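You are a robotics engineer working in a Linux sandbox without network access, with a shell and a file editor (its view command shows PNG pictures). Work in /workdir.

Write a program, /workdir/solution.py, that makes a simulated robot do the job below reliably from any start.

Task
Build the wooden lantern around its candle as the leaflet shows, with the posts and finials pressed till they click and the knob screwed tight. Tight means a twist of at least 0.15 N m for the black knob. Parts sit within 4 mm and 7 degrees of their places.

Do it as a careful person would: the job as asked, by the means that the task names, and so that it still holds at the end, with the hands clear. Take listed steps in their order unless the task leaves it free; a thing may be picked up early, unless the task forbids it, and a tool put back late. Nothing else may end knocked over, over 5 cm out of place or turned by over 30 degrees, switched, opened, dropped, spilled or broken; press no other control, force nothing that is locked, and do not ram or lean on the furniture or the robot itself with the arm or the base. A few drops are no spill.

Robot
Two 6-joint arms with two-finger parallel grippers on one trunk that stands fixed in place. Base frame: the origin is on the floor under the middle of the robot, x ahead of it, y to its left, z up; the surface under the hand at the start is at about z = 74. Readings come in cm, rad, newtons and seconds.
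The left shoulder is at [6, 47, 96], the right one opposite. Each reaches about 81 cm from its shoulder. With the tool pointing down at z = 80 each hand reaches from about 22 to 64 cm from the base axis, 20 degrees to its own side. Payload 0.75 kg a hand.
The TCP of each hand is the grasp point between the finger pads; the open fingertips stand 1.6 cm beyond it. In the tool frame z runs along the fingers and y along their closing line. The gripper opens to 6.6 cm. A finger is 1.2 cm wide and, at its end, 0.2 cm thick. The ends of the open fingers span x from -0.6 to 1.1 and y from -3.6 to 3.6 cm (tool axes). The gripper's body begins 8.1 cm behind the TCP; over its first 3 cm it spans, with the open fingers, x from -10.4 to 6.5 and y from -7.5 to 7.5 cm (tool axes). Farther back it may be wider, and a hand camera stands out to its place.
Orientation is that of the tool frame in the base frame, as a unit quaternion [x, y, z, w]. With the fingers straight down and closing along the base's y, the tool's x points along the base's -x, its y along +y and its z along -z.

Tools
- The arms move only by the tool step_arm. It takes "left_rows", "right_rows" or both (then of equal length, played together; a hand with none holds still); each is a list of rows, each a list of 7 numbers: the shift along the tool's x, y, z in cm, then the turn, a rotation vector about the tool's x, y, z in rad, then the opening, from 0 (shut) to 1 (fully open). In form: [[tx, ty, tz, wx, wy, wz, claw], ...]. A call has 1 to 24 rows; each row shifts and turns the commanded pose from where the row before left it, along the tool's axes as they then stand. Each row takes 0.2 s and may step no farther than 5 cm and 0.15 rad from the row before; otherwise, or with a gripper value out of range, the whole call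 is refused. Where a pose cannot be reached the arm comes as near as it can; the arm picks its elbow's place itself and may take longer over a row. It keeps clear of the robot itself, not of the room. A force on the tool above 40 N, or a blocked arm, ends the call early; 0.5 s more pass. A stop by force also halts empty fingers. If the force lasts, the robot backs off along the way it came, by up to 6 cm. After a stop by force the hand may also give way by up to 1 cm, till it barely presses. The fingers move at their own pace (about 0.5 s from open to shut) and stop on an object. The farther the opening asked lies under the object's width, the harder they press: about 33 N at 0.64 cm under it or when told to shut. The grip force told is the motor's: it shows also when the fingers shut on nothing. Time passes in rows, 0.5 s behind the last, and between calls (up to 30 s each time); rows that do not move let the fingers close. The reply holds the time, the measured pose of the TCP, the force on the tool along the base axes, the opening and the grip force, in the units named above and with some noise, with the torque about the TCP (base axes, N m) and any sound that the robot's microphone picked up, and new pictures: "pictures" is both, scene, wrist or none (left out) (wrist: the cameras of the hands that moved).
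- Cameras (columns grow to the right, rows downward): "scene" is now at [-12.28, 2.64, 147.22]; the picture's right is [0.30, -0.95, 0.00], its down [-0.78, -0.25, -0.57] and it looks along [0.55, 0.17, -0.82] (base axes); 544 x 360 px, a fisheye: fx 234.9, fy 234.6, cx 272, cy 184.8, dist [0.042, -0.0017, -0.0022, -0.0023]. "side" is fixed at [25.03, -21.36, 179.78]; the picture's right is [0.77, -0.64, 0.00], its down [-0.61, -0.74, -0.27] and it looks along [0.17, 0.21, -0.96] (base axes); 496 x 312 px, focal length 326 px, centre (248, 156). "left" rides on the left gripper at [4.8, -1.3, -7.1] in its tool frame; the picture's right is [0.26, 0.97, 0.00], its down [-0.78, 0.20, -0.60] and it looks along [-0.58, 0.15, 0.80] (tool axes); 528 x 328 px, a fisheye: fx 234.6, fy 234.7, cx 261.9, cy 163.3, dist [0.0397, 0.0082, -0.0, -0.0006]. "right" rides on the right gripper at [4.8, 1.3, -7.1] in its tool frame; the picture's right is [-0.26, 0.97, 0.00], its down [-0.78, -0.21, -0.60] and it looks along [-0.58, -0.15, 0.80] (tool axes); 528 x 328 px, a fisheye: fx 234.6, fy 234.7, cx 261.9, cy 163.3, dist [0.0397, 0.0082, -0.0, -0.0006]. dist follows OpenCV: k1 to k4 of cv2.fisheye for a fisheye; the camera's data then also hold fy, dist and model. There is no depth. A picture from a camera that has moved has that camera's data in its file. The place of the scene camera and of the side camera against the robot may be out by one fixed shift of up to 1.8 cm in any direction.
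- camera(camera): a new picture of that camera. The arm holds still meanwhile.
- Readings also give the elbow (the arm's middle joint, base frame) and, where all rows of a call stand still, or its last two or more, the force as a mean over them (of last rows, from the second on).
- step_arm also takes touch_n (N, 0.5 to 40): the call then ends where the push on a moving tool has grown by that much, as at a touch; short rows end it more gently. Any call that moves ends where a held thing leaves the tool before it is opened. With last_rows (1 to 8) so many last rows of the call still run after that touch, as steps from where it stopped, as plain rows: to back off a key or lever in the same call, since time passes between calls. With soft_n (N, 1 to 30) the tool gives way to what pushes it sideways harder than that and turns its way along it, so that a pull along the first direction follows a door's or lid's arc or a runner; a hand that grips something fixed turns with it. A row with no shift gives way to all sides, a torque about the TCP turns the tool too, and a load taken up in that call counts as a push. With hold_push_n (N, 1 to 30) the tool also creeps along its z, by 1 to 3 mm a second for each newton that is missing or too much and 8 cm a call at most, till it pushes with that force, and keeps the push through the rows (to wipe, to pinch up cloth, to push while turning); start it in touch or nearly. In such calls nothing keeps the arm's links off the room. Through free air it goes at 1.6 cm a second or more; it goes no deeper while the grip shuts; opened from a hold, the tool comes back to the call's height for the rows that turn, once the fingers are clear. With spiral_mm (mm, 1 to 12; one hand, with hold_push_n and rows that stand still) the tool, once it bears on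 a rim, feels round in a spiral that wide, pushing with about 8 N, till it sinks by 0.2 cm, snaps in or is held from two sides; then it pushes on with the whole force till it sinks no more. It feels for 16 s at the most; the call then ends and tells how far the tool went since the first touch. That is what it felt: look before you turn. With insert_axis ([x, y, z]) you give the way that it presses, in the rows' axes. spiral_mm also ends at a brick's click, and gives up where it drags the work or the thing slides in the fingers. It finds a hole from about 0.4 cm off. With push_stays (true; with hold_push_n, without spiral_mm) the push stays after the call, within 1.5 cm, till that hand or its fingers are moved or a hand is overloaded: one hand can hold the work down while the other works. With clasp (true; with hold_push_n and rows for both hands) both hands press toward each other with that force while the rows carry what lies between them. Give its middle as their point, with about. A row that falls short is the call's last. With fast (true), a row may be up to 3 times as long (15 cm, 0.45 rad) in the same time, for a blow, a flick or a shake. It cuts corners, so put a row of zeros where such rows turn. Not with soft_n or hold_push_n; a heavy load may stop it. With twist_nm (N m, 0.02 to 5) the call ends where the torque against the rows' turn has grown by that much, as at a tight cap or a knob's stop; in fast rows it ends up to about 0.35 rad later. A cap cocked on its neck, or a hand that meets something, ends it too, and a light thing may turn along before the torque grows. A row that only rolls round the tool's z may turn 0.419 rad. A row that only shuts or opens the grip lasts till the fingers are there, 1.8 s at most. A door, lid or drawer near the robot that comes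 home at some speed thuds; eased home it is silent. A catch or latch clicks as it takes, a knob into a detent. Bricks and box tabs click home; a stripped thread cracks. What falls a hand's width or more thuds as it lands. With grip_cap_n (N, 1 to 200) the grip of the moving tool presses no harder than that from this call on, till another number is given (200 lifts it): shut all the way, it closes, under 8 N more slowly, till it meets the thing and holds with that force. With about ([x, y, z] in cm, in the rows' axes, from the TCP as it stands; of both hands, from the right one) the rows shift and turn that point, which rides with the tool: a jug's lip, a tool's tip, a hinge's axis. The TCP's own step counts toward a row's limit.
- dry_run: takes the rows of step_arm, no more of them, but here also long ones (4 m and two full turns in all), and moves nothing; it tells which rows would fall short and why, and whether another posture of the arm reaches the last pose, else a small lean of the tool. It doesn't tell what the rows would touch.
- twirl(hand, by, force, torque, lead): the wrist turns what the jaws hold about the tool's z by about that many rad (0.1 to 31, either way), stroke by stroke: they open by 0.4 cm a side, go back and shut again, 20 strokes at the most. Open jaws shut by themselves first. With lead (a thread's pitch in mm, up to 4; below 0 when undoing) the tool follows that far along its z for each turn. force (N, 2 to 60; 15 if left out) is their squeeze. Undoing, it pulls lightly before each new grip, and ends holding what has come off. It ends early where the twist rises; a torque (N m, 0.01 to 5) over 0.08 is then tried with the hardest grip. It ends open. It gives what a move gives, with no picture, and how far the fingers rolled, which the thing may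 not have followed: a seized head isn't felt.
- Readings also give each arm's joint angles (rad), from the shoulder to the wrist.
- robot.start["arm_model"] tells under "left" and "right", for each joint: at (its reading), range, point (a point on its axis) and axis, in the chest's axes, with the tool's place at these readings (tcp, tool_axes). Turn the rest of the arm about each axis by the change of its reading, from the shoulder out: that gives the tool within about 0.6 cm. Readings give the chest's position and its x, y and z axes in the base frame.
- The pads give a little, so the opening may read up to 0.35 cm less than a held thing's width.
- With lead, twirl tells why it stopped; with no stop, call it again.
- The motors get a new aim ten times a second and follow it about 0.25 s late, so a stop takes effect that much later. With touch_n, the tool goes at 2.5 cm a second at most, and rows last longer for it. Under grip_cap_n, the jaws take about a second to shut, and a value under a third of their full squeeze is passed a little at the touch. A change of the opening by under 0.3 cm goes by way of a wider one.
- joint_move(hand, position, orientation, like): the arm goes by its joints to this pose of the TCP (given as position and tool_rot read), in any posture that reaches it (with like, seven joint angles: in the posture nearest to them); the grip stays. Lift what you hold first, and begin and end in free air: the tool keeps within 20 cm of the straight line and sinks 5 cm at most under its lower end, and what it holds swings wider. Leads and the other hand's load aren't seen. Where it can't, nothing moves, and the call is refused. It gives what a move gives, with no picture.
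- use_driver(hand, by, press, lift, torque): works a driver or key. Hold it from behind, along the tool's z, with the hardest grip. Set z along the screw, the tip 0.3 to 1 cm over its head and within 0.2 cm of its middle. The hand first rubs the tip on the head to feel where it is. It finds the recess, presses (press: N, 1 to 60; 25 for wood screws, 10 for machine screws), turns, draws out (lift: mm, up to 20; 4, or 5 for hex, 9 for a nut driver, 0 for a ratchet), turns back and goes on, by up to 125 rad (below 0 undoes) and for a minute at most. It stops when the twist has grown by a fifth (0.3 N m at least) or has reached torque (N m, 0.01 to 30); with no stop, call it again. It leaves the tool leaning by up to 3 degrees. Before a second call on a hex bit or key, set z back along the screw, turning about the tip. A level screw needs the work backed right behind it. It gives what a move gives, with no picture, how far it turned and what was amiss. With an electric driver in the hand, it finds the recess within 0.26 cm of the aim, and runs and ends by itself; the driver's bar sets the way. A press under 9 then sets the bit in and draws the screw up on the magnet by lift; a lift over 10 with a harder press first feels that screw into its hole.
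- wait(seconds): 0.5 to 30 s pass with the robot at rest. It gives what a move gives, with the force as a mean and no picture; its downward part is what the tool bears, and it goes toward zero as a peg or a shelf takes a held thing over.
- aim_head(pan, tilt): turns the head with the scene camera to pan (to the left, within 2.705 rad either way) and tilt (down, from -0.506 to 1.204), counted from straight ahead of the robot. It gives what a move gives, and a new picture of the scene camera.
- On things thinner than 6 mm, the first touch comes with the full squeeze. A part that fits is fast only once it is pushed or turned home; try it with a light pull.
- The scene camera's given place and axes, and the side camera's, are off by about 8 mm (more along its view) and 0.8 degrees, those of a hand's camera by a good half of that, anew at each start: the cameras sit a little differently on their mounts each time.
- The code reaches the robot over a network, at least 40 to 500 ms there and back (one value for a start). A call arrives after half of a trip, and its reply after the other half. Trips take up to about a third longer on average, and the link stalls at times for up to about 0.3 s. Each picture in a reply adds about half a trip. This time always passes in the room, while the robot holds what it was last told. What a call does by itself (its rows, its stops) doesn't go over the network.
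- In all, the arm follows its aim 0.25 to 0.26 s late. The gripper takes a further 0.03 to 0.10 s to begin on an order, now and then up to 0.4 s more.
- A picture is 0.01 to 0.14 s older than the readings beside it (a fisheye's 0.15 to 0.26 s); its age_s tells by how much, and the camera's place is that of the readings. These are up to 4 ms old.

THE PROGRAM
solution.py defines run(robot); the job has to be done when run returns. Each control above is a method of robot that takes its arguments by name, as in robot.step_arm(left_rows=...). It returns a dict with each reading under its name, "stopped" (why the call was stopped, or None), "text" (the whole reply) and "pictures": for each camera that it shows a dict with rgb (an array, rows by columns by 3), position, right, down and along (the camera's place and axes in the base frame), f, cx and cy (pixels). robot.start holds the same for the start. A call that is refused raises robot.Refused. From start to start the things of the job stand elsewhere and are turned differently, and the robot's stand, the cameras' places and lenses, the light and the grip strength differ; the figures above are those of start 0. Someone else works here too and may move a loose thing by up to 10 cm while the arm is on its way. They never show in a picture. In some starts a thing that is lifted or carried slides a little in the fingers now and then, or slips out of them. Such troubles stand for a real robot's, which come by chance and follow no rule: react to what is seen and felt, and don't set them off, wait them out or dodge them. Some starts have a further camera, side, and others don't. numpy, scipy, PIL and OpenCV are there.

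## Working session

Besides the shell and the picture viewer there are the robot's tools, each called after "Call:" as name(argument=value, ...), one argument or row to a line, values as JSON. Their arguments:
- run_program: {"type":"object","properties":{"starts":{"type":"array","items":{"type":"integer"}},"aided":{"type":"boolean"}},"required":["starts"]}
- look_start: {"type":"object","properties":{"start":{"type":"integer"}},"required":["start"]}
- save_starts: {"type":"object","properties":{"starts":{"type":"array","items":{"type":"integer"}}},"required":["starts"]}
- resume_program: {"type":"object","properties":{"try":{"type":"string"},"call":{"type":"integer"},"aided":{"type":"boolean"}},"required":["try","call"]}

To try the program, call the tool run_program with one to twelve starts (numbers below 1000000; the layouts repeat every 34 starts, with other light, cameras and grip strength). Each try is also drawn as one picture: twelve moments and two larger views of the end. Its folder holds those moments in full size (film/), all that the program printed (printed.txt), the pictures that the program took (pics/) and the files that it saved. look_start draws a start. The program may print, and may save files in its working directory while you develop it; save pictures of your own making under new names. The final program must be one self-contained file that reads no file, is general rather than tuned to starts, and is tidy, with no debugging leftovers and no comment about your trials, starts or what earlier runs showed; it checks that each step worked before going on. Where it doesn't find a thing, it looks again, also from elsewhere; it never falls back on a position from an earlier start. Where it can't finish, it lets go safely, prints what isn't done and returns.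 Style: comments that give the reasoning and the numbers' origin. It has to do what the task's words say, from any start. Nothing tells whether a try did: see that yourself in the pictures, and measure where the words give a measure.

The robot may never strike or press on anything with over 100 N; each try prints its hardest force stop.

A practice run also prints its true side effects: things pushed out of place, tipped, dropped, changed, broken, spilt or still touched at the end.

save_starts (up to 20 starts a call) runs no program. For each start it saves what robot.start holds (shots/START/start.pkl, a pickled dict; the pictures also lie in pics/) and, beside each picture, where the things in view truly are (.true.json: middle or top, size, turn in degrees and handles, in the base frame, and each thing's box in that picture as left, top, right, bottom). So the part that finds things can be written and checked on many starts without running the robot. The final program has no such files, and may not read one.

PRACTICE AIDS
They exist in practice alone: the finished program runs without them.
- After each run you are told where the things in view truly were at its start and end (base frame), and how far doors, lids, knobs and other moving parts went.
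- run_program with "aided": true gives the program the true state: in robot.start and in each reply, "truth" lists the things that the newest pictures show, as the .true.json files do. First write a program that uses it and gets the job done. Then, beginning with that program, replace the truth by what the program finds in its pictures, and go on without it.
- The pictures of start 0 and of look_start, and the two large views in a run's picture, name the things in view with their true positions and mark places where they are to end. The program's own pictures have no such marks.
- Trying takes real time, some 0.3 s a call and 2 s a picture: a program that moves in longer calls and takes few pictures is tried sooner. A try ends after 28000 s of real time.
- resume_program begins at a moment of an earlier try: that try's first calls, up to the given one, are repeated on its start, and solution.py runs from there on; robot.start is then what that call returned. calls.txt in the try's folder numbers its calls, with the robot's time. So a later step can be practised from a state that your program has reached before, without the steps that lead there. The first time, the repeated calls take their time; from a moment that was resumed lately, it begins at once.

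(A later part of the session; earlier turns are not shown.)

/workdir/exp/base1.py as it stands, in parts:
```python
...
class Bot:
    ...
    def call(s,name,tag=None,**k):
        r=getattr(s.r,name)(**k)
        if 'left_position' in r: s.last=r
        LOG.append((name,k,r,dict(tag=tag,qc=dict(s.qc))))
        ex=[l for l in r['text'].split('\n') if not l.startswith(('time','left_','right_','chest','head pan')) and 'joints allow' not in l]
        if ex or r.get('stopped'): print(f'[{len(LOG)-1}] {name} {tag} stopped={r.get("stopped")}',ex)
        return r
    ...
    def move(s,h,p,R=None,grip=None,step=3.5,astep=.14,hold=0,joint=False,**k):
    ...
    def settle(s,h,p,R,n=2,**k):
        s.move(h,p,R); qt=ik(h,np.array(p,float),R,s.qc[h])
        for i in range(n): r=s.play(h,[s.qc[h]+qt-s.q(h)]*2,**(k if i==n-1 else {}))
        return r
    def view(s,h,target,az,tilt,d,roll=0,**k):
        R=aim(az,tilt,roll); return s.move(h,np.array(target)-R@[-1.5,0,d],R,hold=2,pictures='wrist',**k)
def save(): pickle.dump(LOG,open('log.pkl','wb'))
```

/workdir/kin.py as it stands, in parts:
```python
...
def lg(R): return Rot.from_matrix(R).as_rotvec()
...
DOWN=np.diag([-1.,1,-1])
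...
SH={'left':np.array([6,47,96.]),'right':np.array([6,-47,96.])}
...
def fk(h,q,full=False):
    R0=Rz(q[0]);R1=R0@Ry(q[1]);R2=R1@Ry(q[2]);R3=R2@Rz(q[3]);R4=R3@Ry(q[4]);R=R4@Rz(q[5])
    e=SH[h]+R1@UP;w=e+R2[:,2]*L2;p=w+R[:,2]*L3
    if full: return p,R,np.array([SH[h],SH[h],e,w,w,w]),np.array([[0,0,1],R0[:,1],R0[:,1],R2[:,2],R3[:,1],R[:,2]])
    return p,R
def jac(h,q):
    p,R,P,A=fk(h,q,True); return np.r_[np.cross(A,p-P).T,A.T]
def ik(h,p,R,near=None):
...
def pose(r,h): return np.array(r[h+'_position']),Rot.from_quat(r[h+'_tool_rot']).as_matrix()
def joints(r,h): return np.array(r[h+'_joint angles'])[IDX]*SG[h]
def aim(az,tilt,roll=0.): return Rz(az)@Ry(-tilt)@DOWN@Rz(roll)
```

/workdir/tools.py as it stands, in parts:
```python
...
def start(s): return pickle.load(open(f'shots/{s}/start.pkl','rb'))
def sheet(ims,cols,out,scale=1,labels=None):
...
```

Call:
run_program(
  starts=[0,2,5],
)

```text
start 0: the program ran to its end; ended at 108 s after 82 calls; force stops 0; side effects: none; picture: runs/004_start0/film.png
truly, at the start (base frame, cm): lantern base middle [54.4, -6.9, 75.3], turned -86.0 degrees; candle dish middle [63.7, -39.1, 74.7], turned -91.0 degrees; battery candle middle [66.8, -32.2, 78.4], turned -176.0 degrees; cross panel middle [41.4, 31.3, 80.9], turned -91.0 degrees; cross panel middle [46.6, 31.3, 80.9], turned -91.0 degrees; cross panel middle [51.8, 31.2, 80.9], turned -91.0 degrees; cross panel middle [57.0, 31.2, 80.9], turned -91.0 degrees; roof plate middle [45.5, -28.2, 79.6], turned -32.0 degrees; large roof block middle [29.8, -14.6, 74.6], turned 75.0 degrees; medium roof block middle [47.1, -43.8, 75.1], turned -52.0 degrees; small roof block middle [49.2, -18.2, 74.6], turned 28.0 degrees; white bead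 middle [44.3, 4.8, 74.9], turned 149.0 degrees; corner post middle [41.3, 18.3, 82.0], turned -91.0 degrees; corner post middle [46.5, 18.3, 82.0], turned -91.0 degrees; corner post middle [51.7, 18.2, 82.0], turned -91.0 degrees; corner post middle [56.9, 18.2, 82.0], turned -91.0 degrees
truly, at the end (base frame, cm): lantern base middle [54.4, -6.9, 75.3], turned -86.0 degrees; candle dish middle [63.7, -39.1, 74.7], turned -91.0 degrees; battery candle middle [66.8, -32.2, 78.4], turned -176.0 degrees; cross panel middle [41.4, 31.3, 80.9], turned -91.0 degrees; cross panel middle [46.6, 31.3, 80.9], turned -91.0 degrees; cross panel middle [51.8, 31.2, 80.9], turned -91.0 degrees; cross panel middle [57.0, 31.2, 80.9], turned -91.0 degrees; roof plate middle [45.5, -28.2, 79.6], turned -32.0 degrees; large roof block middle [29.8, -14.6, 74.6], turned 75.0 degrees; medium roof block middle [47.1, -43.8, 75.1], turned -52.0 degrees; small roof block middle [49.2, -18.2, 74.6], turned 28.0 degrees; white bead middle [44.3, 4.8, 74.9], turned 149.0 degrees; corner post middle [41.3, 18.3, 82.0], turned -91.0 degrees; corner post middle [46.5, 18.3, 82.0], turned -91.0 degrees; corner post middle [51.7, 18.2, 82.0], turned -91.0 degrees; corner post middle [56.9, 18.2, 82.0], turned -91.0 degrees

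start 2: the program ran to its end; ended at 114 s after 82 calls; force stops 0; side effects: none; picture: runs/004_start2/film.png
truly, at the start (base frame, cm): lantern base middle [53.9, -1.3, 75.3], turned 23.0 degrees; candle dish middle [36.0, -36.9, 75.2], turned -161.0 degrees; battery candle middle [39.4, -29.5, 78.9], turned -95.0 degrees; cross panel middle [45.7, 35.9, 80.9], turned -85.0 degrees; cross panel middle [50.8, 36.3, 80.9], turned -85.0 degrees; cross panel middle [56.0, 36.8, 80.9], turned -85.0 degrees; cross panel middle [61.2, 37.2, 80.9], turned -85.0 degrees; roof plate middle [54.2, -27.6, 79.6], turned 94.0 degrees; large roof block middle [38.9, -19.6, 75.1], turned 14.0 degrees; medium roof block middle [34.9, -47.8, 74.6], turned 176.0 degrees; small roof block middle [47.7, -51.6, 74.6], turned -83.0 degrees; white bead middle [32.5, 12.5, 74.9], turned 45.0 degrees; corner post middle [46.8, 22.9, 82.0], turned -85.0 degrees; corner post middle [52.0, 23.4, 82.0], turned -85.0 degrees; corner post middle [57.1, 23.8, 82.0], turned -85.0 degrees; corner post middle [62.3, 24.2, 82.0], turned -85.0 degrees
truly, at the end (base frame, cm): lantern base middle [53.9, -1.3, 75.3], turned 23.0 degrees; candle dish middle [36.0, -36.9, 75.2], turned -161.0 degrees; battery candle middle [39.4, -29.5, 78.9], turned -95.0 degrees; cross panel middle [45.7, 35.9, 80.9], turned -85.0 degrees; cross panel middle [50.8, 36.3, 80.9], turned -85.0 degrees; cross panel middle [56.0, 36.8, 80.9], turned -85.0 degrees; cross panel middle [61.2, 37.2, 80.9], turned -85.0 degrees; roof plate middle [54.2, -27.6, 79.6], turned 94.0 degrees; large roof block middle [38.9, -19.6, 75.1], turned 14.0 degrees; medium roof block middle [34.9, -47.8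, 74.6], turned 176.0 degrees; small roof block middle [47.7, -51.6, 74.6], turned -83.0 degrees; white bead middle [32.5, 12.5, 74.9], turned 45.0 degrees; corner post middle [46.8, 22.9, 82.0], turned -85.0 degrees; corner post middle [52.0, 23.4, 82.0], turned -85.0 degrees; corner post middle [57.1, 23.8, 82.0], turned -85.0 degrees; corner post middle [62.3, 24.2, 82.0], turned -85.0 degrees

start 5: the program ran to its end; ended at 108 s after 82 calls; force stops 0; side effects: none; picture: runs/004_start5/film.png
truly, at the start (base frame, cm): lantern base middle [54.9, 1.0, 75.3], turned 11.0 degrees; candle dish middle [48.5, -35.4, 75.2], turned 93.0 degrees; battery candle middle [56.8, -34.5, 78.9], turned -153.0 degrees; cross panel middle [38.5, 36.9, 80.9], turned -93.0 degrees; cross panel middle [43.7, 36.6, 80.9], turned -93.0 degrees; cross panel middle [48.9, 36.3, 80.9], turned -93.0 degrees; cross panel middle [54.1, 36.0, 80.9], turned -93.0 degrees; roof plate middle [52.8, -19.4, 79.6], turned -178.0 degrees; large roof block middle [28.9, -4.3, 74.6], turned 148.0 degrees; medium roof block middle [41.7, -3.4, 74.6], turned -158.0 degrees; small roof block middle [33.5, -38.8, 75.1], turned 25.0 degrees; white bead middle [31.6, 42.6, 75.4], turned -122.0 degrees; corner post middle [37.8, 23.9, 82.0], turned -93.0 degrees; corner post middle [43.0, 23.6, 82.0], turned -93.0 degrees; corner post middle [48.2, 23.3, 82.0], turned -93.0 degrees; corner post middle [53.4, 23.0, 82.0], turned -93.0 degrees
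truly, at the end (base frame, cm): lantern base middle [54.9, 1.0, 75.3], turned 11.0 degrees; candle dish middle [48.5, -35.4, 75.2], turned 93.0 degrees; battery candle middle [56.8, -34.5, 78.9], turned -153.0 degrees; cross panel middle [38.5, 36.9, 80.9], turned -93.0 degrees; cross panel middle [43.7, 36.6, 80.9], turned -93.0 degrees; cross panel middle [48.9, 36.3, 80.9], turned -93.0 degrees; cross panel middle [54.1, 36.0, 80.9], turned -93.0 degrees; roof plate middle [52.8, -19.4, 79.6], turned -178.0 degrees; large roof block middle [28.9, -4.3, 74.6], turned 148.0 degrees; medium roof block middle [41.7, -3.4, 74.6], turned -158.0 degrees; small roof block middle [33.5, -38.8, 75.1], turned 25.0 degrees; white bead middle [31.6, 42.6, 75.4], turned -122.0 degrees; corner post middle [37.8, 23.9, 82.0], turned -93.0 degrees; corner post middle [43.0, 23.6, 82.0], turned -93.0 degrees; corner post middle [48.2, 23.3, 82.0], turned -93.0 degrees; corner post middle [53.4, 23.0, 82.0], turned -93.0 degrees
```

```bash
cd /workdir; ls -l --time-style=full-iso runs/004_start*/{solution.py,log.pkl,film.png} | awk '{print $7,$9}'; python3 -c "
from kin import *
import pickle
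np.set_printoptions(precision=1,suppress=True,linewidth=200,floatmode='fixed')
for s in (0,2):
  L=pickle.load(open(f'runs/004_start{s}/log.pkl','rb')); print('start',s)
  for i,(n,k,r,x) in enumerate(L[1:],1):
    h='left' if 'left_rows' in k else 'right'
    if s==0 and i>30: break
    if s==2 and (i<56): continue
    q=ik(h,*pose(r,h),joints(r,h)); qc=x['qc'][h]
    F=np.r_[r[h+'_ft_force'],np.array(r[h+'_torque'])*100]
    print(i,h[0],x['tag'],r['time'],'lag',' '.join('%5.1f'%v for v in (qc-q)*1e3),' tau',' '.join('%5.0f'%v for v in jac(h,q).T@F))
"
```

```text
00:00:00.000000000 runs/004_start0/film.png
16:09:03.943332586 runs/004_start0/log.pkl
16:07:30.043817586 runs/004_start0/solution.py
00:00:00.000000000 runs/004_start2/film.png
16:09:04.495332605 runs/004_start2/log.pkl
16:07:27.474107298 runs/004_start2/solution.py
00:00:00.000000000 runs/004_start5/film.png
16:09:07.299332701 runs/004_start5/log.pkl
16:07:31.067016178 runs/004_start5/solution.py
start 0
1 l None 1.2 lag  -1.6  -4.1 -15.6  -0.9   5.3  -1.8  tau   -21    95    91   -11    17     1
2 l None 3.8 lag  -9.2  -4.5   1.1  13.7   6.7  -8.2  tau     5    12  -138     2  -114     5
3 r None 4.9 lag   2.6   9.8 -11.2  -0.4   7.0   2.6  tau     3    53   198    -6   110    -2
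4 r None 6.7 lag   0.3  -7.6   2.7  -9.4   1.4  -0.3  tau     3    -9  -146    -1   -62    -2
5 r None 9.9 lag  -2.3   4.7  -6.1   3.7   4.0  -7.6  tau     9    32   214     8   151     0
6 r stair 10.8 lag   2.8   7.5  -0.9   4.1   6.7   0.3  tau    11   -60    26     1    47    -0
7 r stair 11.6 lag   1.3   4.5   6.0   6.7   0.8   0.6  tau     8   -77   -12    -4    21    -2
8 r stair 12.4 lag   1.9   5.1   7.5   8.5   4.0   1.5  tau     8   -64   -71    -3   -36    -4
9 r stair 13.3 lag   3.4   2.5  11.1   5.5  -0.4   3.2  tau   -13   -56   -35   -12   -11    -2
10 r stair 14.1 lag   1.8   5.2   7.6   8.7   4.7   1.8  tau   -72   -76   -67   -41   -27    -2
11 r stair 14.9 lag   1.9   3.6   8.7   8.0   2.7   2.2  tau     1   -90   -50    -3    -7    -1
12 r rest 15.7 lag   2.2   2.5   9.8   7.1   1.0   2.4  tau    51   -65   -11    11    12    -4
13 r rest8 18.0 lag   2.0   2.7   7.6   6.1   1.2   2.3  tau     5   -99   -51    -4     1     2
14 r ramp 19.2 lag   3.4   3.9   9.0   5.2   3.5   4.5  tau    -2   -76   -27    -6     4    -6
15 r rest8 21.4 lag   2.9   2.9   8.8   5.6   2.0   2.2  tau     7   -37    -8    -4     0    -2
16 r stair 22.2 lag  -1.8  -3.6   5.1   2.6  -3.9  -0.8  tau    16    20    83    13    58     1
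17 r stair 23.1 lag  -1.0  -8.1  -0.4  -0.4  -7.4  -0.1  tau    16    62   152    12   103     1
18 r stair 23.9 lag  -4.4 -12.6  -0.9   4.5  -4.7  -6.7  tau    13    73   102     9    58     1
19 r stair 24.7 lag  -2.4 -16.0  -4.3   3.3  -0.9  -3.0  tau    -2    79    -3     9   -32     0
20 r stair 25.6 lag  -3.5 -22.6   1.2   1.3  -7.0  -2.5  tau    21   142   103    11     8     1
21 r stair 26.4 lag  -4.8 -26.3  -1.6   6.1  -7.0  -7.1  tau    -1   154    68     1   -14    -1
22 r rest 27.2 lag  -4.0 -26.4  -0.0   4.5  -7.5  -6.2  tau    30   116    10    19   -46     4
23 r rest8 29.5 lag  -4.2 -26.0   2.4   5.5  -8.7  -6.5  tau   -22   114    32    -3   -31     0
24 r ramp 30.7 lag  -3.7 -26.3  -0.0   3.4  -9.6  -4.6  tau    -8   117    11     5   -41     3
25 r rest8 32.9 lag  -3.2 -23.6  -1.3   3.6  -6.5  -4.0  tau     1   127    21     7   -40    -1
26 r rand 33.9 lag  -1.0 -23.1   5.5   4.6  -2.6   1.7  tau    -2   -22  -239    -9  -177    -1
27 r rand 35.0 lag   3.1  -8.4  -1.3  -1.4  -5.6  -2.1  tau   -75   103   169   -22    94    -0
28 r rand 36.0 lag   1.8 -24.9  -1.2   4.3  -0.5  -1.8  tau    -9   156    54    -7   -43     4
29 r rand 37.0 lag   0.9  -6.0   8.5   2.5  -2.7   4.5  tau    24   -96  -146     6   -60     1
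30 r None 39.7 lag   1.2  -5.7   1.4  -9.6   7.1   2.7  tau    13   -18  -169    16  -114     2
start 2
56 r None 78.2 lag   8.0  -0.7 -16.9 -11.8  12.5   9.5  tau     4    94   138     9    -5     1
57 l None 81.9 lag   5.0   7.9  -9.2  -6.6  -5.0   9.4  tau    53    39   193     7   136    -5
58 l stair 82.8 lag   5.8  11.3  -4.7  -3.7   2.3   8.2  tau   -19  -107   -48   -12    15    -4
59 l stair 83.7 lag   3.1   7.1   3.1   0.1  -5.8   3.9  tau   -41   -65    30   -20    33    -5
60 l stair 84.8 lag   3.7  10.1  -1.6  -2.1   1.8   5.3  tau    26   -42    42     1    39    -6
61 l stair 85.7 lag   3.1   7.0   3.7   2.2  -3.5   2.0  tau   -73   -71    16   -33    30    -3
62 l stair 86.5 lag   1.9   6.9   2.9   1.2  -1.5   0.3  tau     7   -28    44     3    32    -0
63 l stair 87.4 lag   3.8   9.8   2.8  -1.6   1.6   1.4  tau   -72   -98   -60   -30    -4    -3
64 l rest 88.3 lag   3.1   9.1   2.6  -0.2   0.8   0.2  tau   -37   -75   -61   -20    -9    -7
65 l rest8 90.5 lag   2.9   9.4   0.2  -0.1   3.0   0.0  tau     4  -116   -66    -2    -1    -3
66 l ramp 91.8 lag  -0.3   9.1   3.2   2.7   4.7   1.8  tau    16   -92   -83     2   -26    -8
67 l rest8 94.1 lag  -0.5   8.2   1.7   1.7   4.5   2.0  tau    21  -106   -75     3   -13    -6
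68 l stair 95.0 lag  -4.8   0.8   0.3  -1.4 -10.1  -2.6  tau    26    17   147     4   110     3
69 l stair 95.9 lag  -4.3  -4.7  -4.1  -4.4  -9.0  -3.4  tau     7    68   112    -4    64    -4
70 l stair 96.8 lag  -4.4  -8.1  -6.0  -0.3  -9.4  -0.4  tau    24   143   153     6    64     2
71 l stair 97.7 lag   0.0 -13.0  -1.9  -4.8  -8.9   2.9  tau     6    62   -17     6   -27    -0
72 l stair 98.6 lag  -4.7 -17.0  -6.6  -1.3  -4.0  -3.6  tau    23   170    46     9   -29    -0
73 l stair 99.5 lag  -0.9 -13.9  -8.6  -4.3  -4.2   0.3  tau   -10   108   -29   -11   -52    -5
74 l rest 100.4 lag  -1.2 -12.5  -9.9  -3.7  -1.5   1.7  tau    22   164    61     2   -16     1
75 l rest8 102.7 lag  -1.1 -11.4  -9.0  -4.8  -1.8   2.0  tau   -10   129    20    -8   -31    -2
76 l ramp 104.0 lag  -1.1 -18.5  -6.9  -4.0  -9.8  -3.8  tau    -5   157    73    -0     5     1
77 l rest8 106.3 lag  -0.6 -17.7  -5.3  -5.1  -7.7  -1.0  tau    36   101    10    19   -26     4
78 l rand 107.3 lag   2.6   2.4  -0.4  -8.5  -0.5   6.7  tau   -52   -72  -129   -13   -60     4
79 l rand 108.4 lag   1.9 -10.2  -4.1  -6.2   1.9   1.9  tau    38   -14  -164    17  -105     1
80 l rand 109.5 lag   4.2 -19.7   7.6  -6.2  -4.0   4.1  tau   -10    32  -226     5  -184     2
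81 l rand 110.6 lag   2.1  12.0  -8.4  -9.4  -1.4   5.8  tau   -32   -72    58    -3    77     3
82 l None 113.5 lag -18.4  -2.5  -5.0  12.6   6.8 -13.7  tau    -9    11  -128   -11  -102     1
```

```bash
cd /workdir; python3 -c "
from kin import *
import pickle
for s in (0,):
  L=pickle.load(open(f'runs/004_start{s}/log.pkl','rb')); print('start',s)
  E=[]
  for i,(n,k,r,x) in enumerate(L[1:],1):
    h='left' if 'left_rows' in k else 'right'
    q=joints(r,h); qc=x['qc'][h]; p,R=fk(h,q); pm,Rm=pose(r,h); E.append(np.r_[p-pm,lg(R@Rm.T)*1e3])
    if 5<=i<=25 or 31<=i<=51: print(i,h[0],x['tag'],'q',' '.join('%6.3f'%v for v in q),'lag',' '.join('%4.0f'%v for v in (qc-q)*1e3))
  print(np.mean(E,0).round(3),np.std(E,0).round(3))
"
```

```text
start 0
5 r None q  0.892  0.415  1.190 -0.003  1.534  0.098 lag   -3    4   -5    3    3   -9
6 r stair q  0.892  0.417  1.190  0.000  1.538  0.093 lag    2    7   -0    5    4    1
7 r stair q  0.899  0.424  1.190  0.003  1.545  0.099 lag    0    5    5    7    2    0
8 r stair q  0.902  0.429  1.192  0.005  1.550  0.103 lag    2    5    8   10    2    1
9 r stair q  0.906  0.436  1.194  0.014  1.559  0.106 lag    3    3   11    6   -2    3
10 r stair q  0.913  0.440  1.201  0.017  1.559  0.112 lag    1    4    9    8    3    2
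11 r stair q  0.918  0.445  1.206  0.023  1.566  0.117 lag    1    4    9    7    1    2
12 r rest q  0.918  0.445  1.208  0.023  1.566  0.117 lag    1    4    7    7    1    2
13 r rest8 q  0.918  0.447  1.208  0.023  1.566  0.117 lag    1    2    7    7    1    2
14 r ramp q  0.946  0.476  1.236  0.054  1.595  0.147 lag    3    3    9    6    2    2
15 r rest8 q  0.946  0.476  1.236  0.054  1.595  0.147 lag    3    3    9    6    2    2
16 r stair q  0.946  0.476  1.236  0.052  1.597  0.147 lag   -2   -2    4    3   -5   -3
17 r stair q  0.941  0.476  1.236  0.051  1.595  0.141 lag   -2   -7   -1   -1   -8   -2
18 r stair q  0.939  0.476  1.230  0.040  1.588  0.138 lag   -5  -12   -0    5   -6   -4
19 r stair q  0.932  0.476  1.227  0.038  1.580  0.131 lag   -3  -17   -2    2   -3   -2
20 r stair q  0.929  0.476  1.220  0.033  1.580  0.127 lag   -5  -22   -0    2   -8   -3
21 r stair q  0.923  0.476  1.216  0.024  1.576  0.124 lag   -4  -27   -1    6   -9   -5
22 r rest q  0.923  0.475  1.215  0.024  1.576  0.124 lag   -4  -26   -0    6   -9   -5
23 r rest8 q  0.923  0.475  1.215  0.024  1.576  0.124 lag   -4  -26   -0    6   -9   -5
24 r ramp q  0.894  0.445  1.187 -0.003  1.546  0.093 lag   -5  -26   -2    3   -9   -4
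25 r rest8 q  0.894  0.443  1.185 -0.003  1.545  0.093 lag   -5  -24   -0    3   -8   -4
31 r None q  0.744  0.403  1.756  0.082  0.387 -0.120 lag    4   11  -12   -4   -1    5
32 r stair q  0.749  0.412  1.754  0.080  0.389 -0.112 lag    4    7   -5    3    2    2
33 r stair q  0.754  0.415  1.754  0.082  0.391 -0.106 lag    4    9   -0    6    5    1
34 r stair q  0.757  0.422  1.756  0.094  0.396 -0.106 lag    6    7    3   -1    5    6
35 r stair q  0.766  0.429  1.756  0.089  0.403 -0.093 lag    2    5    8    9    3   -2
36 r stair q  0.770  0.433  1.761  0.098  0.412 -0.087 lag    3    6    8    5   -1   -3
37 r stair q  0.775  0.438  1.766  0.096  0.419 -0.079 lag    3    6    8   12   -3   -6
38 r rest q  0.775  0.438  1.766  0.096  0.419 -0.079 lag    3    6    8   12   -3   -6
39 r rest8 q  0.775  0.438  1.768  0.096  0.419 -0.079 lag    3    6    6   12   -3   -6
40 r ramp q  0.803  0.466  1.796  0.131  0.447 -0.054 lag    5    8    8    7   -1   -1
41 r rest8 q  0.803  0.469  1.798  0.131  0.447 -0.052 lag    5    5    6    7   -1   -3
42 r stair q  0.803  0.469  1.798  0.133  0.447 -0.065 lag    0   -0    1   -0   -6    5
43 r stair q  0.801  0.469  1.794  0.122  0.447 -0.065 lag   -3   -5   -0    6  -11    0
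44 r stair q  0.798  0.469  1.789  0.112  0.442 -0.059 lag   -5  -10   -0   11  -11  -11
45 r stair q  0.791  0.468  1.785  0.106  0.431 -0.065 lag   -3  -14   -1   12   -5  -10
46 r stair q  0.787  0.468  1.778  0.099  0.429 -0.066 lag   -4  -19    1   14   -8  -14
47 r stair q  0.778  0.466  1.775  0.110  0.424 -0.086 lag    0  -22   -1   -2   -8    1
48 r rest q  0.778  0.466  1.773  0.105  0.424 -0.084 lag    0  -22    1    3   -8   -1
49 r rest8 q  0.778  0.464  1.770  0.101  0.424 -0.082 lag    0  -20    4    7   -8   -3
50 r ramp q  0.749  0.438  1.744  0.082  0.400 -0.119 lag   -1  -24   -0   -4  -14    4
51 r rest8 q  0.749  0.436  1.740  0.082  0.400 -0.120 lag   -1  -22    4   -4  -14    5
[-0.009 -0.003  0.01  -0.178  0.309  0.345] [0.03  0.03  0.038 1.337 1.095 1.352]
```

```bash
cd /workdir
cp exp/base1.py solution.py; cat >> solution.py <<'E'
def calib(b):
    rng=np.random.default_rng(1)
    T={t['name']:np.array(t['centre']) for t in b.r.start['truth'][::-1]}
    B=T['lantern base']
    park={'left':[28,50,108],'right':[28,-50,108]}
    for h in SH:
        p=b.cmd[h][0].copy(); p[2]=108; b.move(h,p); b.move(h,park[h])
    b.call('aim_head',pan=0.,tilt=.9)
    for h in SH:
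        for g in (.5,.25,.1,0,1): b.move(h,park[h],grip=g,hold=3,pictures='wrist',tag='finger')
        n=0
        while n<30:
            own=T['cross panel']*[1,1,0]+[0,-6,74] if h=='left' else T['roof plate']*[1,1,0]+[-6,-5,74]
            tg=B if n<18 else own+np.r_[rng.uniform(-8,8,2),0]
            az=np.arctan2(*(tg-SH[h])[1::-1])+rng.uniform(-.8,.8); R=aim(az,rng.uniform(0,.8),rng.uniform(-1,1)*(1 if n%3 else 2.8))
            p=tg-R@[-1.5,0,rng.uniform(14,24)]
            if p[2]<(93 if h=='left' else 88) or ik(h,p,R) is None: continue
            body=np.array([p+R@[x,y,-8] for x in(-11,7) for y in (-8,8)])
            if body[:,2].min()<93 or body[:,0].max()>B[0]+12: continue
            if b.cmd[h][0][2]<100: b.move(h,b.cmd[h][0]-b.cmd[h][1][:,2]*4)
            b.move(h,p,R,hold=3,pictures='wrist',tag='cal',joint=True); n+=1
        b.move(h,b.cmd[h][0]-b.cmd[h][1][:,2]*4); b.move(h,park[h],DOWN,joint=True)
def parts(b):
    b.move('left',[33,11,108]); b.move('right',[36,-21,110]); b.move('right',[28,-50,108])
    def leaf(h,y,z):
        b.view(h,[66.5+(z-75)*.44,y,z],(-.5 if h=='left' else .5),1.1,9,joint=True,tag='leaf')
    b.move('left',[45,11,104],aim(-.5,1.),joint=True)
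    for y,z in [(9,95),(0,95),(-6,92),(0,85),(9,85),(9,78),(-3,78)]: leaf('left',y,z)
    b.move('left',[45,11,104],aim(-.5,1.)); b.move('left',[41,18,100],DOWN,joint=True)
    b.move('right',[45,-20,104],aim(.5,1.),joint=True)
    for y,z in [(-19,95),(-11,95),(-19,86),(-12,86),(-19,79)]: leaf('right',y,z)
    b.move('right',[45,-20,104],aim(.5,1.)); b.move('right',[33,-20,104],aim(1.2,1.),joint=True)
    b.settle('left',[41.3,18.3,92],DOWN,pictures='wrist',tag='overpost')
    b.settle('left',[41.3,18.3,88],DOWN,pictures='wrist',tag='atpost')
    b.move('left',[41.3,18.3,88],grip=0,hold=4,pictures='wrist',tag='grip')
    b.move('left',[41.3,18.3,106],hold=2,pictures='wrist',tag='lifted')
    b.move('left',[32,-2,106],DOWN,hold=2,pictures='both',tag='held')
    for z,t in [(93,1.5),(94,1.85)]:
        b.view('right',[32,-2,z],1.1,t,4,tag='postbottom')
    b.move('right',[25,-20,96],aim(1.2,1.4))
    b.move('left',[32,-2,104],aim(-1.2,1.1),hold=2)
    p,R=b.cmd['left']
    b.view('right',p+R[:,2]*13,1.3,1.57,4,tag='postbottom')
    b.move('right',[25,-30,100],aim(1.2,1.4))
    b.move('left',[30,45,100],DOWN,joint=True); b.move('left',[25,48,88],DOWN); b.move('left',[25,48,88],grip=1,hold=3); b.move('left',[25,48,100])
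    b.move('left',[41.4,31.3,100],aim(0,0,np.pi/2))
    b.settle('left',[41.4,31.3,90],aim(0,0,np.pi/2),pictures='wrist',tag='overpanel')
    b.settle('left',[41.4,31.3,87],aim(0,0,np.pi/2),pictures='wrist',tag='atpanel')
    b.move('left',[41.4,31.3,87],grip=0,hold=4,pictures='wrist',tag='grip')
    b.move('left',[41.4,31.3,104],hold=2,pictures='wrist',tag='lifted')
    b.move('left',[32,-2,104],aim(-.4,0,0),hold=2,pictures='both',tag='held')
    for d in (6,12): b.view('right',[32,-2,97],1.17,1.57,d,tag='panel')
    b.move('right',[25,-30,100],aim(1.2,1.4))
    b.move('left',[30,45,104],DOWN,joint=True); b.move('left',[32,58,87],DOWN); b.move('left',[32,58,87],grip=1,hold=3); b.move('left',[32,58,100])
    b.move('left',[28,25,98],aim(-1.2,1.4),joint=True)
    R=aim(np.radians(58),0)
    b.move('right',[45.5,-28.2,95],R,joint=True)
    b.settle('right',[45.5,-28.2,86],R,pictures='wrist',tag='overroof')
    b.settle('right',[45.5,-28.2,80],R,pictures='wrist',tag='atroof')
    b.move('right',[45.5,-28.2,80],grip=0,hold=4,pictures='wrist',tag='grip')
    b.move('right',[45.5,-28.2,95],hold=2,pictures='wrist',tag='lifted')
    b.move('right',[32,-2,100],R,hold=2)
    b.view('left',[32,-2,98],-1.1,1.57,12,tag='roofside')
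    b.move('right',[32,-2,100],aim(np.radians(58),1.1),hold=2)
    b.view('left',[33,0,97],-1.3,1.57,10,tag='roofunder')
    b.view('left',[33,0,97],-1.3,1.8,10,tag='roofunder')
    b.move('left',[28,25,98],aim(-1.2,1.4))
    b.move('right',[45.5,-28.2,95],R); b.move('right',[45.5,-28.2,80.3],R); b.move('right',[45.5,-28.2,80.3],grip=1,hold=3); b.move('right',[45.5,-28.2,95],R,pictures='both')
def run(robot):
    b=Bot(robot)
    try: (parts if abs(robot.start['left_position'][0]-33.5)<.2 else calib)(b)
    finally: save()
E
```

```text
(no output)
```

Call:
run_program(
  starts=[0,21,32],
  aided=true,
)

```text
start 0: the program crashed; ended at 117 s after 59 calls; force stops 0; side effects: ln post0 is still touched; picture: runs/005_start0/film.png
truly, at the start (base frame, cm): lantern base middle [54.4, -6.9, 75.3], turned -86.0 degrees; candle dish middle [63.7, -39.1, 74.7], turned -91.0 degrees; battery candle middle [66.8, -32.2, 78.4], turned -176.0 degrees; cross panel middle [41.4, 31.3, 80.9], turned -91.0 degrees; cross panel middle [46.6, 31.3, 80.9], turned -91.0 degrees; cross panel middle [51.8, 31.2, 80.9], turned -91.0 degrees; cross panel middle [57.0, 31.2, 80.9], turned -91.0 degrees; roof plate middle [45.5, -28.2, 79.6], turned -32.0 degrees; large roof block middle [29.8, -14.6, 74.6], turned 75.0 degrees; medium roof block middle [47.1, -43.8, 75.1], turned -52.0 degrees; small roof block middle [49.2, -18.2, 74.6], turned 28.0 degrees; white bead middle [44.3, 4.8, 74.9], turned 149.0 degrees; corner post middle [41.3, 18.3, 82.0], turned -91.0 degrees; corner post middle [46.5, 18.3, 82.0], turned -91.0 degrees; corner post middle [51.7, 18.2, 82.0], turned -91.0 degrees; corner post middle [56.9, 18.2, 82.0], turned -91.0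 degrees
truly, at the end (base frame, cm): lantern base middle [54.4, -6.9, 75.3], turned -86.0 degrees; candle dish middle [63.7, -39.1, 74.7], turned -91.0 degrees; battery candle middle [66.8, -32.2, 78.4], turned -176.0 degrees; cross panel middle [26.7, 58.1, 80.4], turned 1.0 degrees; cross panel middle [46.6, 31.2, 80.9], turned -91.0 degrees; cross panel middle [51.8, 31.2, 80.9], turned -91.0 degrees; cross panel middle [57.0, 31.1, 80.9], turned -90.0 degrees; roof plate middle [45.5, -28.2, 79.6], turned -32.0 degrees; large roof block middle [29.8, -14.6, 74.6], turned 75.0 degrees; medium roof block middle [47.1, -43.8, 75.1], turned -52.0 degrees; small roof block middle [49.2, -18.2, 74.6], turned 28.0 degrees; white bead middle [44.3, 4.8, 74.9], turned 149.0 degrees; corner post middle [21.6, 50.0, 79.8], turned -103.0 degrees; corner post middle [46.5, 18.2, 82.0], turned -91.0 degrees; corner post middle [51.7, 18.2, 82.0], turned -90.0 degrees; corner post middle [53.9, 11.9, 76.6], turned 91.0 degrees
UNREACHABLE left [66.344 -1.828 94.746]
UNREACHABLE left [ 32.  -2. 106.]
[30] step_arm postbottom stopped=None ['right hand out of reach, approached as far as the arm can: row 6 (row 6: joint 6 at its end (1 is at the shoulder); short by 1.3 cm and 0.035 rad)']
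[31] step_arm postbottom stopped=None ['right hand out of reach, approached as far as the arm can: row 2 (row 2: joint 6 at its end (1 is at the shoulder); short by 0.3 cm and 0.07 rad)']
UNREACHABLE left [ 32.  -2. 104.]
[56] step_arm None stopped=None ["left hand out of reach, approached as far as the arm can: row 13 (row 13: the arm can't take that pose from this posture; short by 1.1 cm and 0.052 rad)"]
Traceback (most recent call last):
  File "solution.py", line 154, in run
    try: (parts if abs(robot.start['left_position'][0]-33.5)<.2 else calib)(b)
         ~~~~~~~~~~~~~~~~~~~~~~~~~~~~~~~~~~~~~~~~~~~~~~~~~~~~~~~~~~~~~~~~~~^^^
  File "solution.py", line 141, in parts
    b.settle('right',[45.5,-28.2,86],R,pictures='wrist',tag='overroof')
    ~~~~~~~~^^^^^^^^^^^^^^^^^^^^^^^^^^^^^^^^^^^^^^^^^^^^^^^^^^^^^^^^^^^
  File "solution.py", line 79, in settle
    for i in range(n): r=s.play(h,[s.qc[h]+qt-s.q(h)]*2,**(k if i==n-1 else {}))
                         ~~~~~~^^^^^^^^^^^^^^^^^^^^^^^^^^^^^^^^^^^^^^^^^^^^^^^^^
  File "solution.py", line 59, in play
    r=s.call('step_arm',tag=tag,**{h+'_rows':rows[:24]},pictures=pictures if len(rows)<=24 else 'none',**k); rows=rows[24:]
  File "solution.py", line 47, in call
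    r=getattr(s.r,name)(**k)
Refused: row 1 steps farther than a row can; nothing moved

start 21: the program ran to its end; ended at 291 s after 137 calls; force stops 0; side effects: none; picture: runs/005_start21/film.png
truly, at the start (base frame, cm): lantern base middle [47.2, 3.2, 75.3], turned -1.0 degrees; candle dish middle [45.2, -37.6, 75.2], turned -177.0 degrees; battery candle middle [41.2, -48.1, 78.4], turned -121.0 degrees; cross panel middle [38.7, 37.8, 80.9], turned -81.0 degrees; cross panel middle [43.9, 38.6, 80.9], turned -81.0 degrees; cross panel middle [49.0, 39.5, 80.9], turned -81.0 degrees; cross panel middle [54.1, 40.3, 80.9], turned -81.0 degrees; roof plate middle [50.7, -20.4, 79.6], turned -86.0 degrees; large roof block middle [31.5, -20.1, 75.1], turned -79.0 degrees; medium roof block middle [36.5, -34.7, 75.1], turned 25.0 degrees; small roof block middle [34.6, -10.6, 74.6], turned -150.0 degrees; white bead middle [49.9, 30.6, 75.4], turned 100.0 degrees; corner post middle [40.8, 25.0, 82.0], turned -81.0 degrees; corner post middle [46.0, 25.8, 82.0], turned -81.0 degrees; corner post middle [51.1, 26.6, 82.0], turned -81.0 degrees; corner post middle [56.2, 27.5, 82.0], turned -81.0 degrees
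truly, at the end (base frame, cm): lantern base middle [47.2, 3.2, 75.3], turned -1.0 degrees; candle dish middle [45.2, -37.6, 75.2], turned -177.0 degrees; battery candle middle [41.2, -48.1, 78.4], turned -121.0 degrees; cross panel middle [38.7, 37.8, 80.9], turned -81.0 degrees; cross panel middle [43.9, 38.6, 80.9], turned -81.0 degrees; cross panel middle [49.0, 39.5, 80.9], turned -81.0 degrees; cross panel middle [54.1, 40.3, 80.9], turned -81.0 degrees; roof plate middle [50.7, -20.4, 79.6], turned -86.0 degrees; large roof block middle [31.5, -20.1, 75.1], turned -79.0 degrees; medium roof block middle [36.5, -34.7, 75.1], turned 25.0 degrees; small roof block middle [34.6, -10.6, 74.6], turned -150.0 degrees; white bead middle [49.9, 30.6, 75.4], turned 100.0 degrees; corner post middle [40.8, 25.0, 82.0], turned -81.0 degrees; corner post middle [46.0, 25.8, 82.0], turned -81.0 degrees; corner post middle [51.1, 26.6, 82.0], turned -81.0 degrees; corner post middle [56.2, 27.5, 82.0], turned -81.0 degrees
UNREACHABLE right [ 43.928  -1.586 101.415]
UNREACHABLE right [43.79   0.493 96.274]

start 32: the program ran to its end; ended at 311 s after 141 calls; force stops 0; side effects: none; picture: runs/005_start32/film.png
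truly, at the start (base frame, cm): lantern base middle [48.6, -0.7, 75.3], turned 91.0 degrees; candle dish middle [42.7, -38.4, 75.2], turned -64.0 degrees; battery candle middle [47.1, -51.0, 78.4], turned 81.0 degrees; cross panel middle [39.8, 35.2, 80.9], turned -89.0 degrees; cross panel middle [45.0, 35.3, 80.9], turned -89.0 degrees; cross panel middle [50.2, 35.4, 80.9], turned -89.0 degrees; cross panel middle [55.4, 35.5, 80.9], turned -89.0 degrees; roof plate middle [47.6, -22.7, 79.6], turned 101.0 degrees; large roof block middle [32.5, 0.1, 74.6], turned -33.0 degrees; medium roof block middle [33.1, -32.1, 75.1], turned -40.0 degrees; small roof block middle [56.3, -20.9, 75.1], turned 55.0 degrees; white bead middle [64.9, 26.6, 74.9], turned 150.0 degrees; corner post middle [40.0, 22.2, 82.0], turned -89.0 degrees; corner post middle [45.2, 22.3, 82.0], turned -89.0 degrees; corner post middle [50.4, 22.4, 82.0], turned -89.0 degrees; corner post middle [55.6, 22.5, 82.0], turned -89.0 degrees
truly, at the end (base frame, cm): lantern base middle [48.6, -0.7, 75.3], turned 91.0 degrees; candle dish middle [42.7, -38.4, 75.2], turned -64.0 degrees; battery candle middle [47.1, -51.0, 78.4], turned 81.0 degrees; cross panel middle [39.8, 35.2, 80.9], turned -89.0 degrees; cross panel middle [45.0, 35.3, 80.9], turned -89.0 degrees; cross panel middle [50.2, 35.4, 80.9], turned -89.0 degrees; cross panel middle [55.4, 35.5, 80.9], turned -89.0 degrees; roof plate middle [47.6, -22.7, 79.6], turned 101.0 degrees; large roof block middle [32.5, 0.1, 74.6], turned -33.0 degrees; medium roof block middle [33.1, -32.1, 75.1], turned -40.0 degrees; small roof block middle [56.3, -20.9, 75.1], turned 55.0 degrees; white bead middle [64.9, 26.6, 74.9], turned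 150.0 degrees; corner post middle [40.0, 22.2, 82.0], turned -89.0 degrees; corner post middle [45.2, 22.3, 82.0], turned -89.0 degrees; corner post middle [50.4, 22.4, 82.0], turned -89.0 degrees; corner post middle [55.6, 22.5, 82.0], turned -89.0 degrees
UNREACHABLE left [42.981 -0.504 99.084]
UNREACHABLE left [ 42.41    0.083 100.836]
UNREACHABLE right [46.02  -2.553 94.191]
```

```bash
cd /workdir; python3 -c "
from tools import *
L=pickle.load(open('runs/005_start0/log.pkl','rb'))
ims=[];lab=[]
for i,(n,k,r,x) in enumerate(L):
    if x and x['tag']=='leaf':
        for c,p in r['pictures'].items(): ims.append(Image.fromarray(p['rgb'][:200,100:430]).rotate(180)); lab.append(i)
print(lab)
sheet(ims[:9],3,'v/a.png',1.8,lab)
ims=[];lab=[]
for i,(n,k,r,x) in enumerate(L):
    if x and x['tag'] not in('leaf',None):
        for c,p in r['pictures'].items():
            if c!='scene': ims.append(p['rgb']); lab.append(f\"{i} {x['tag']}\")
print(lab)
sheet(ims[:12],3,'v/b.png',1.1,lab)
"
```

```text
[5, 6, 7, 8, 9, 10, 15, 16, 17, 18, 19]
['24 overpost', '27 atpost', '28 grip', '29 lifted', '30 postbottom', '31 postbottom', '34 postbottom', '43 overpanel', '46 atpanel', '47 grip', '48 lifted', '49 panel', '50 panel']
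```

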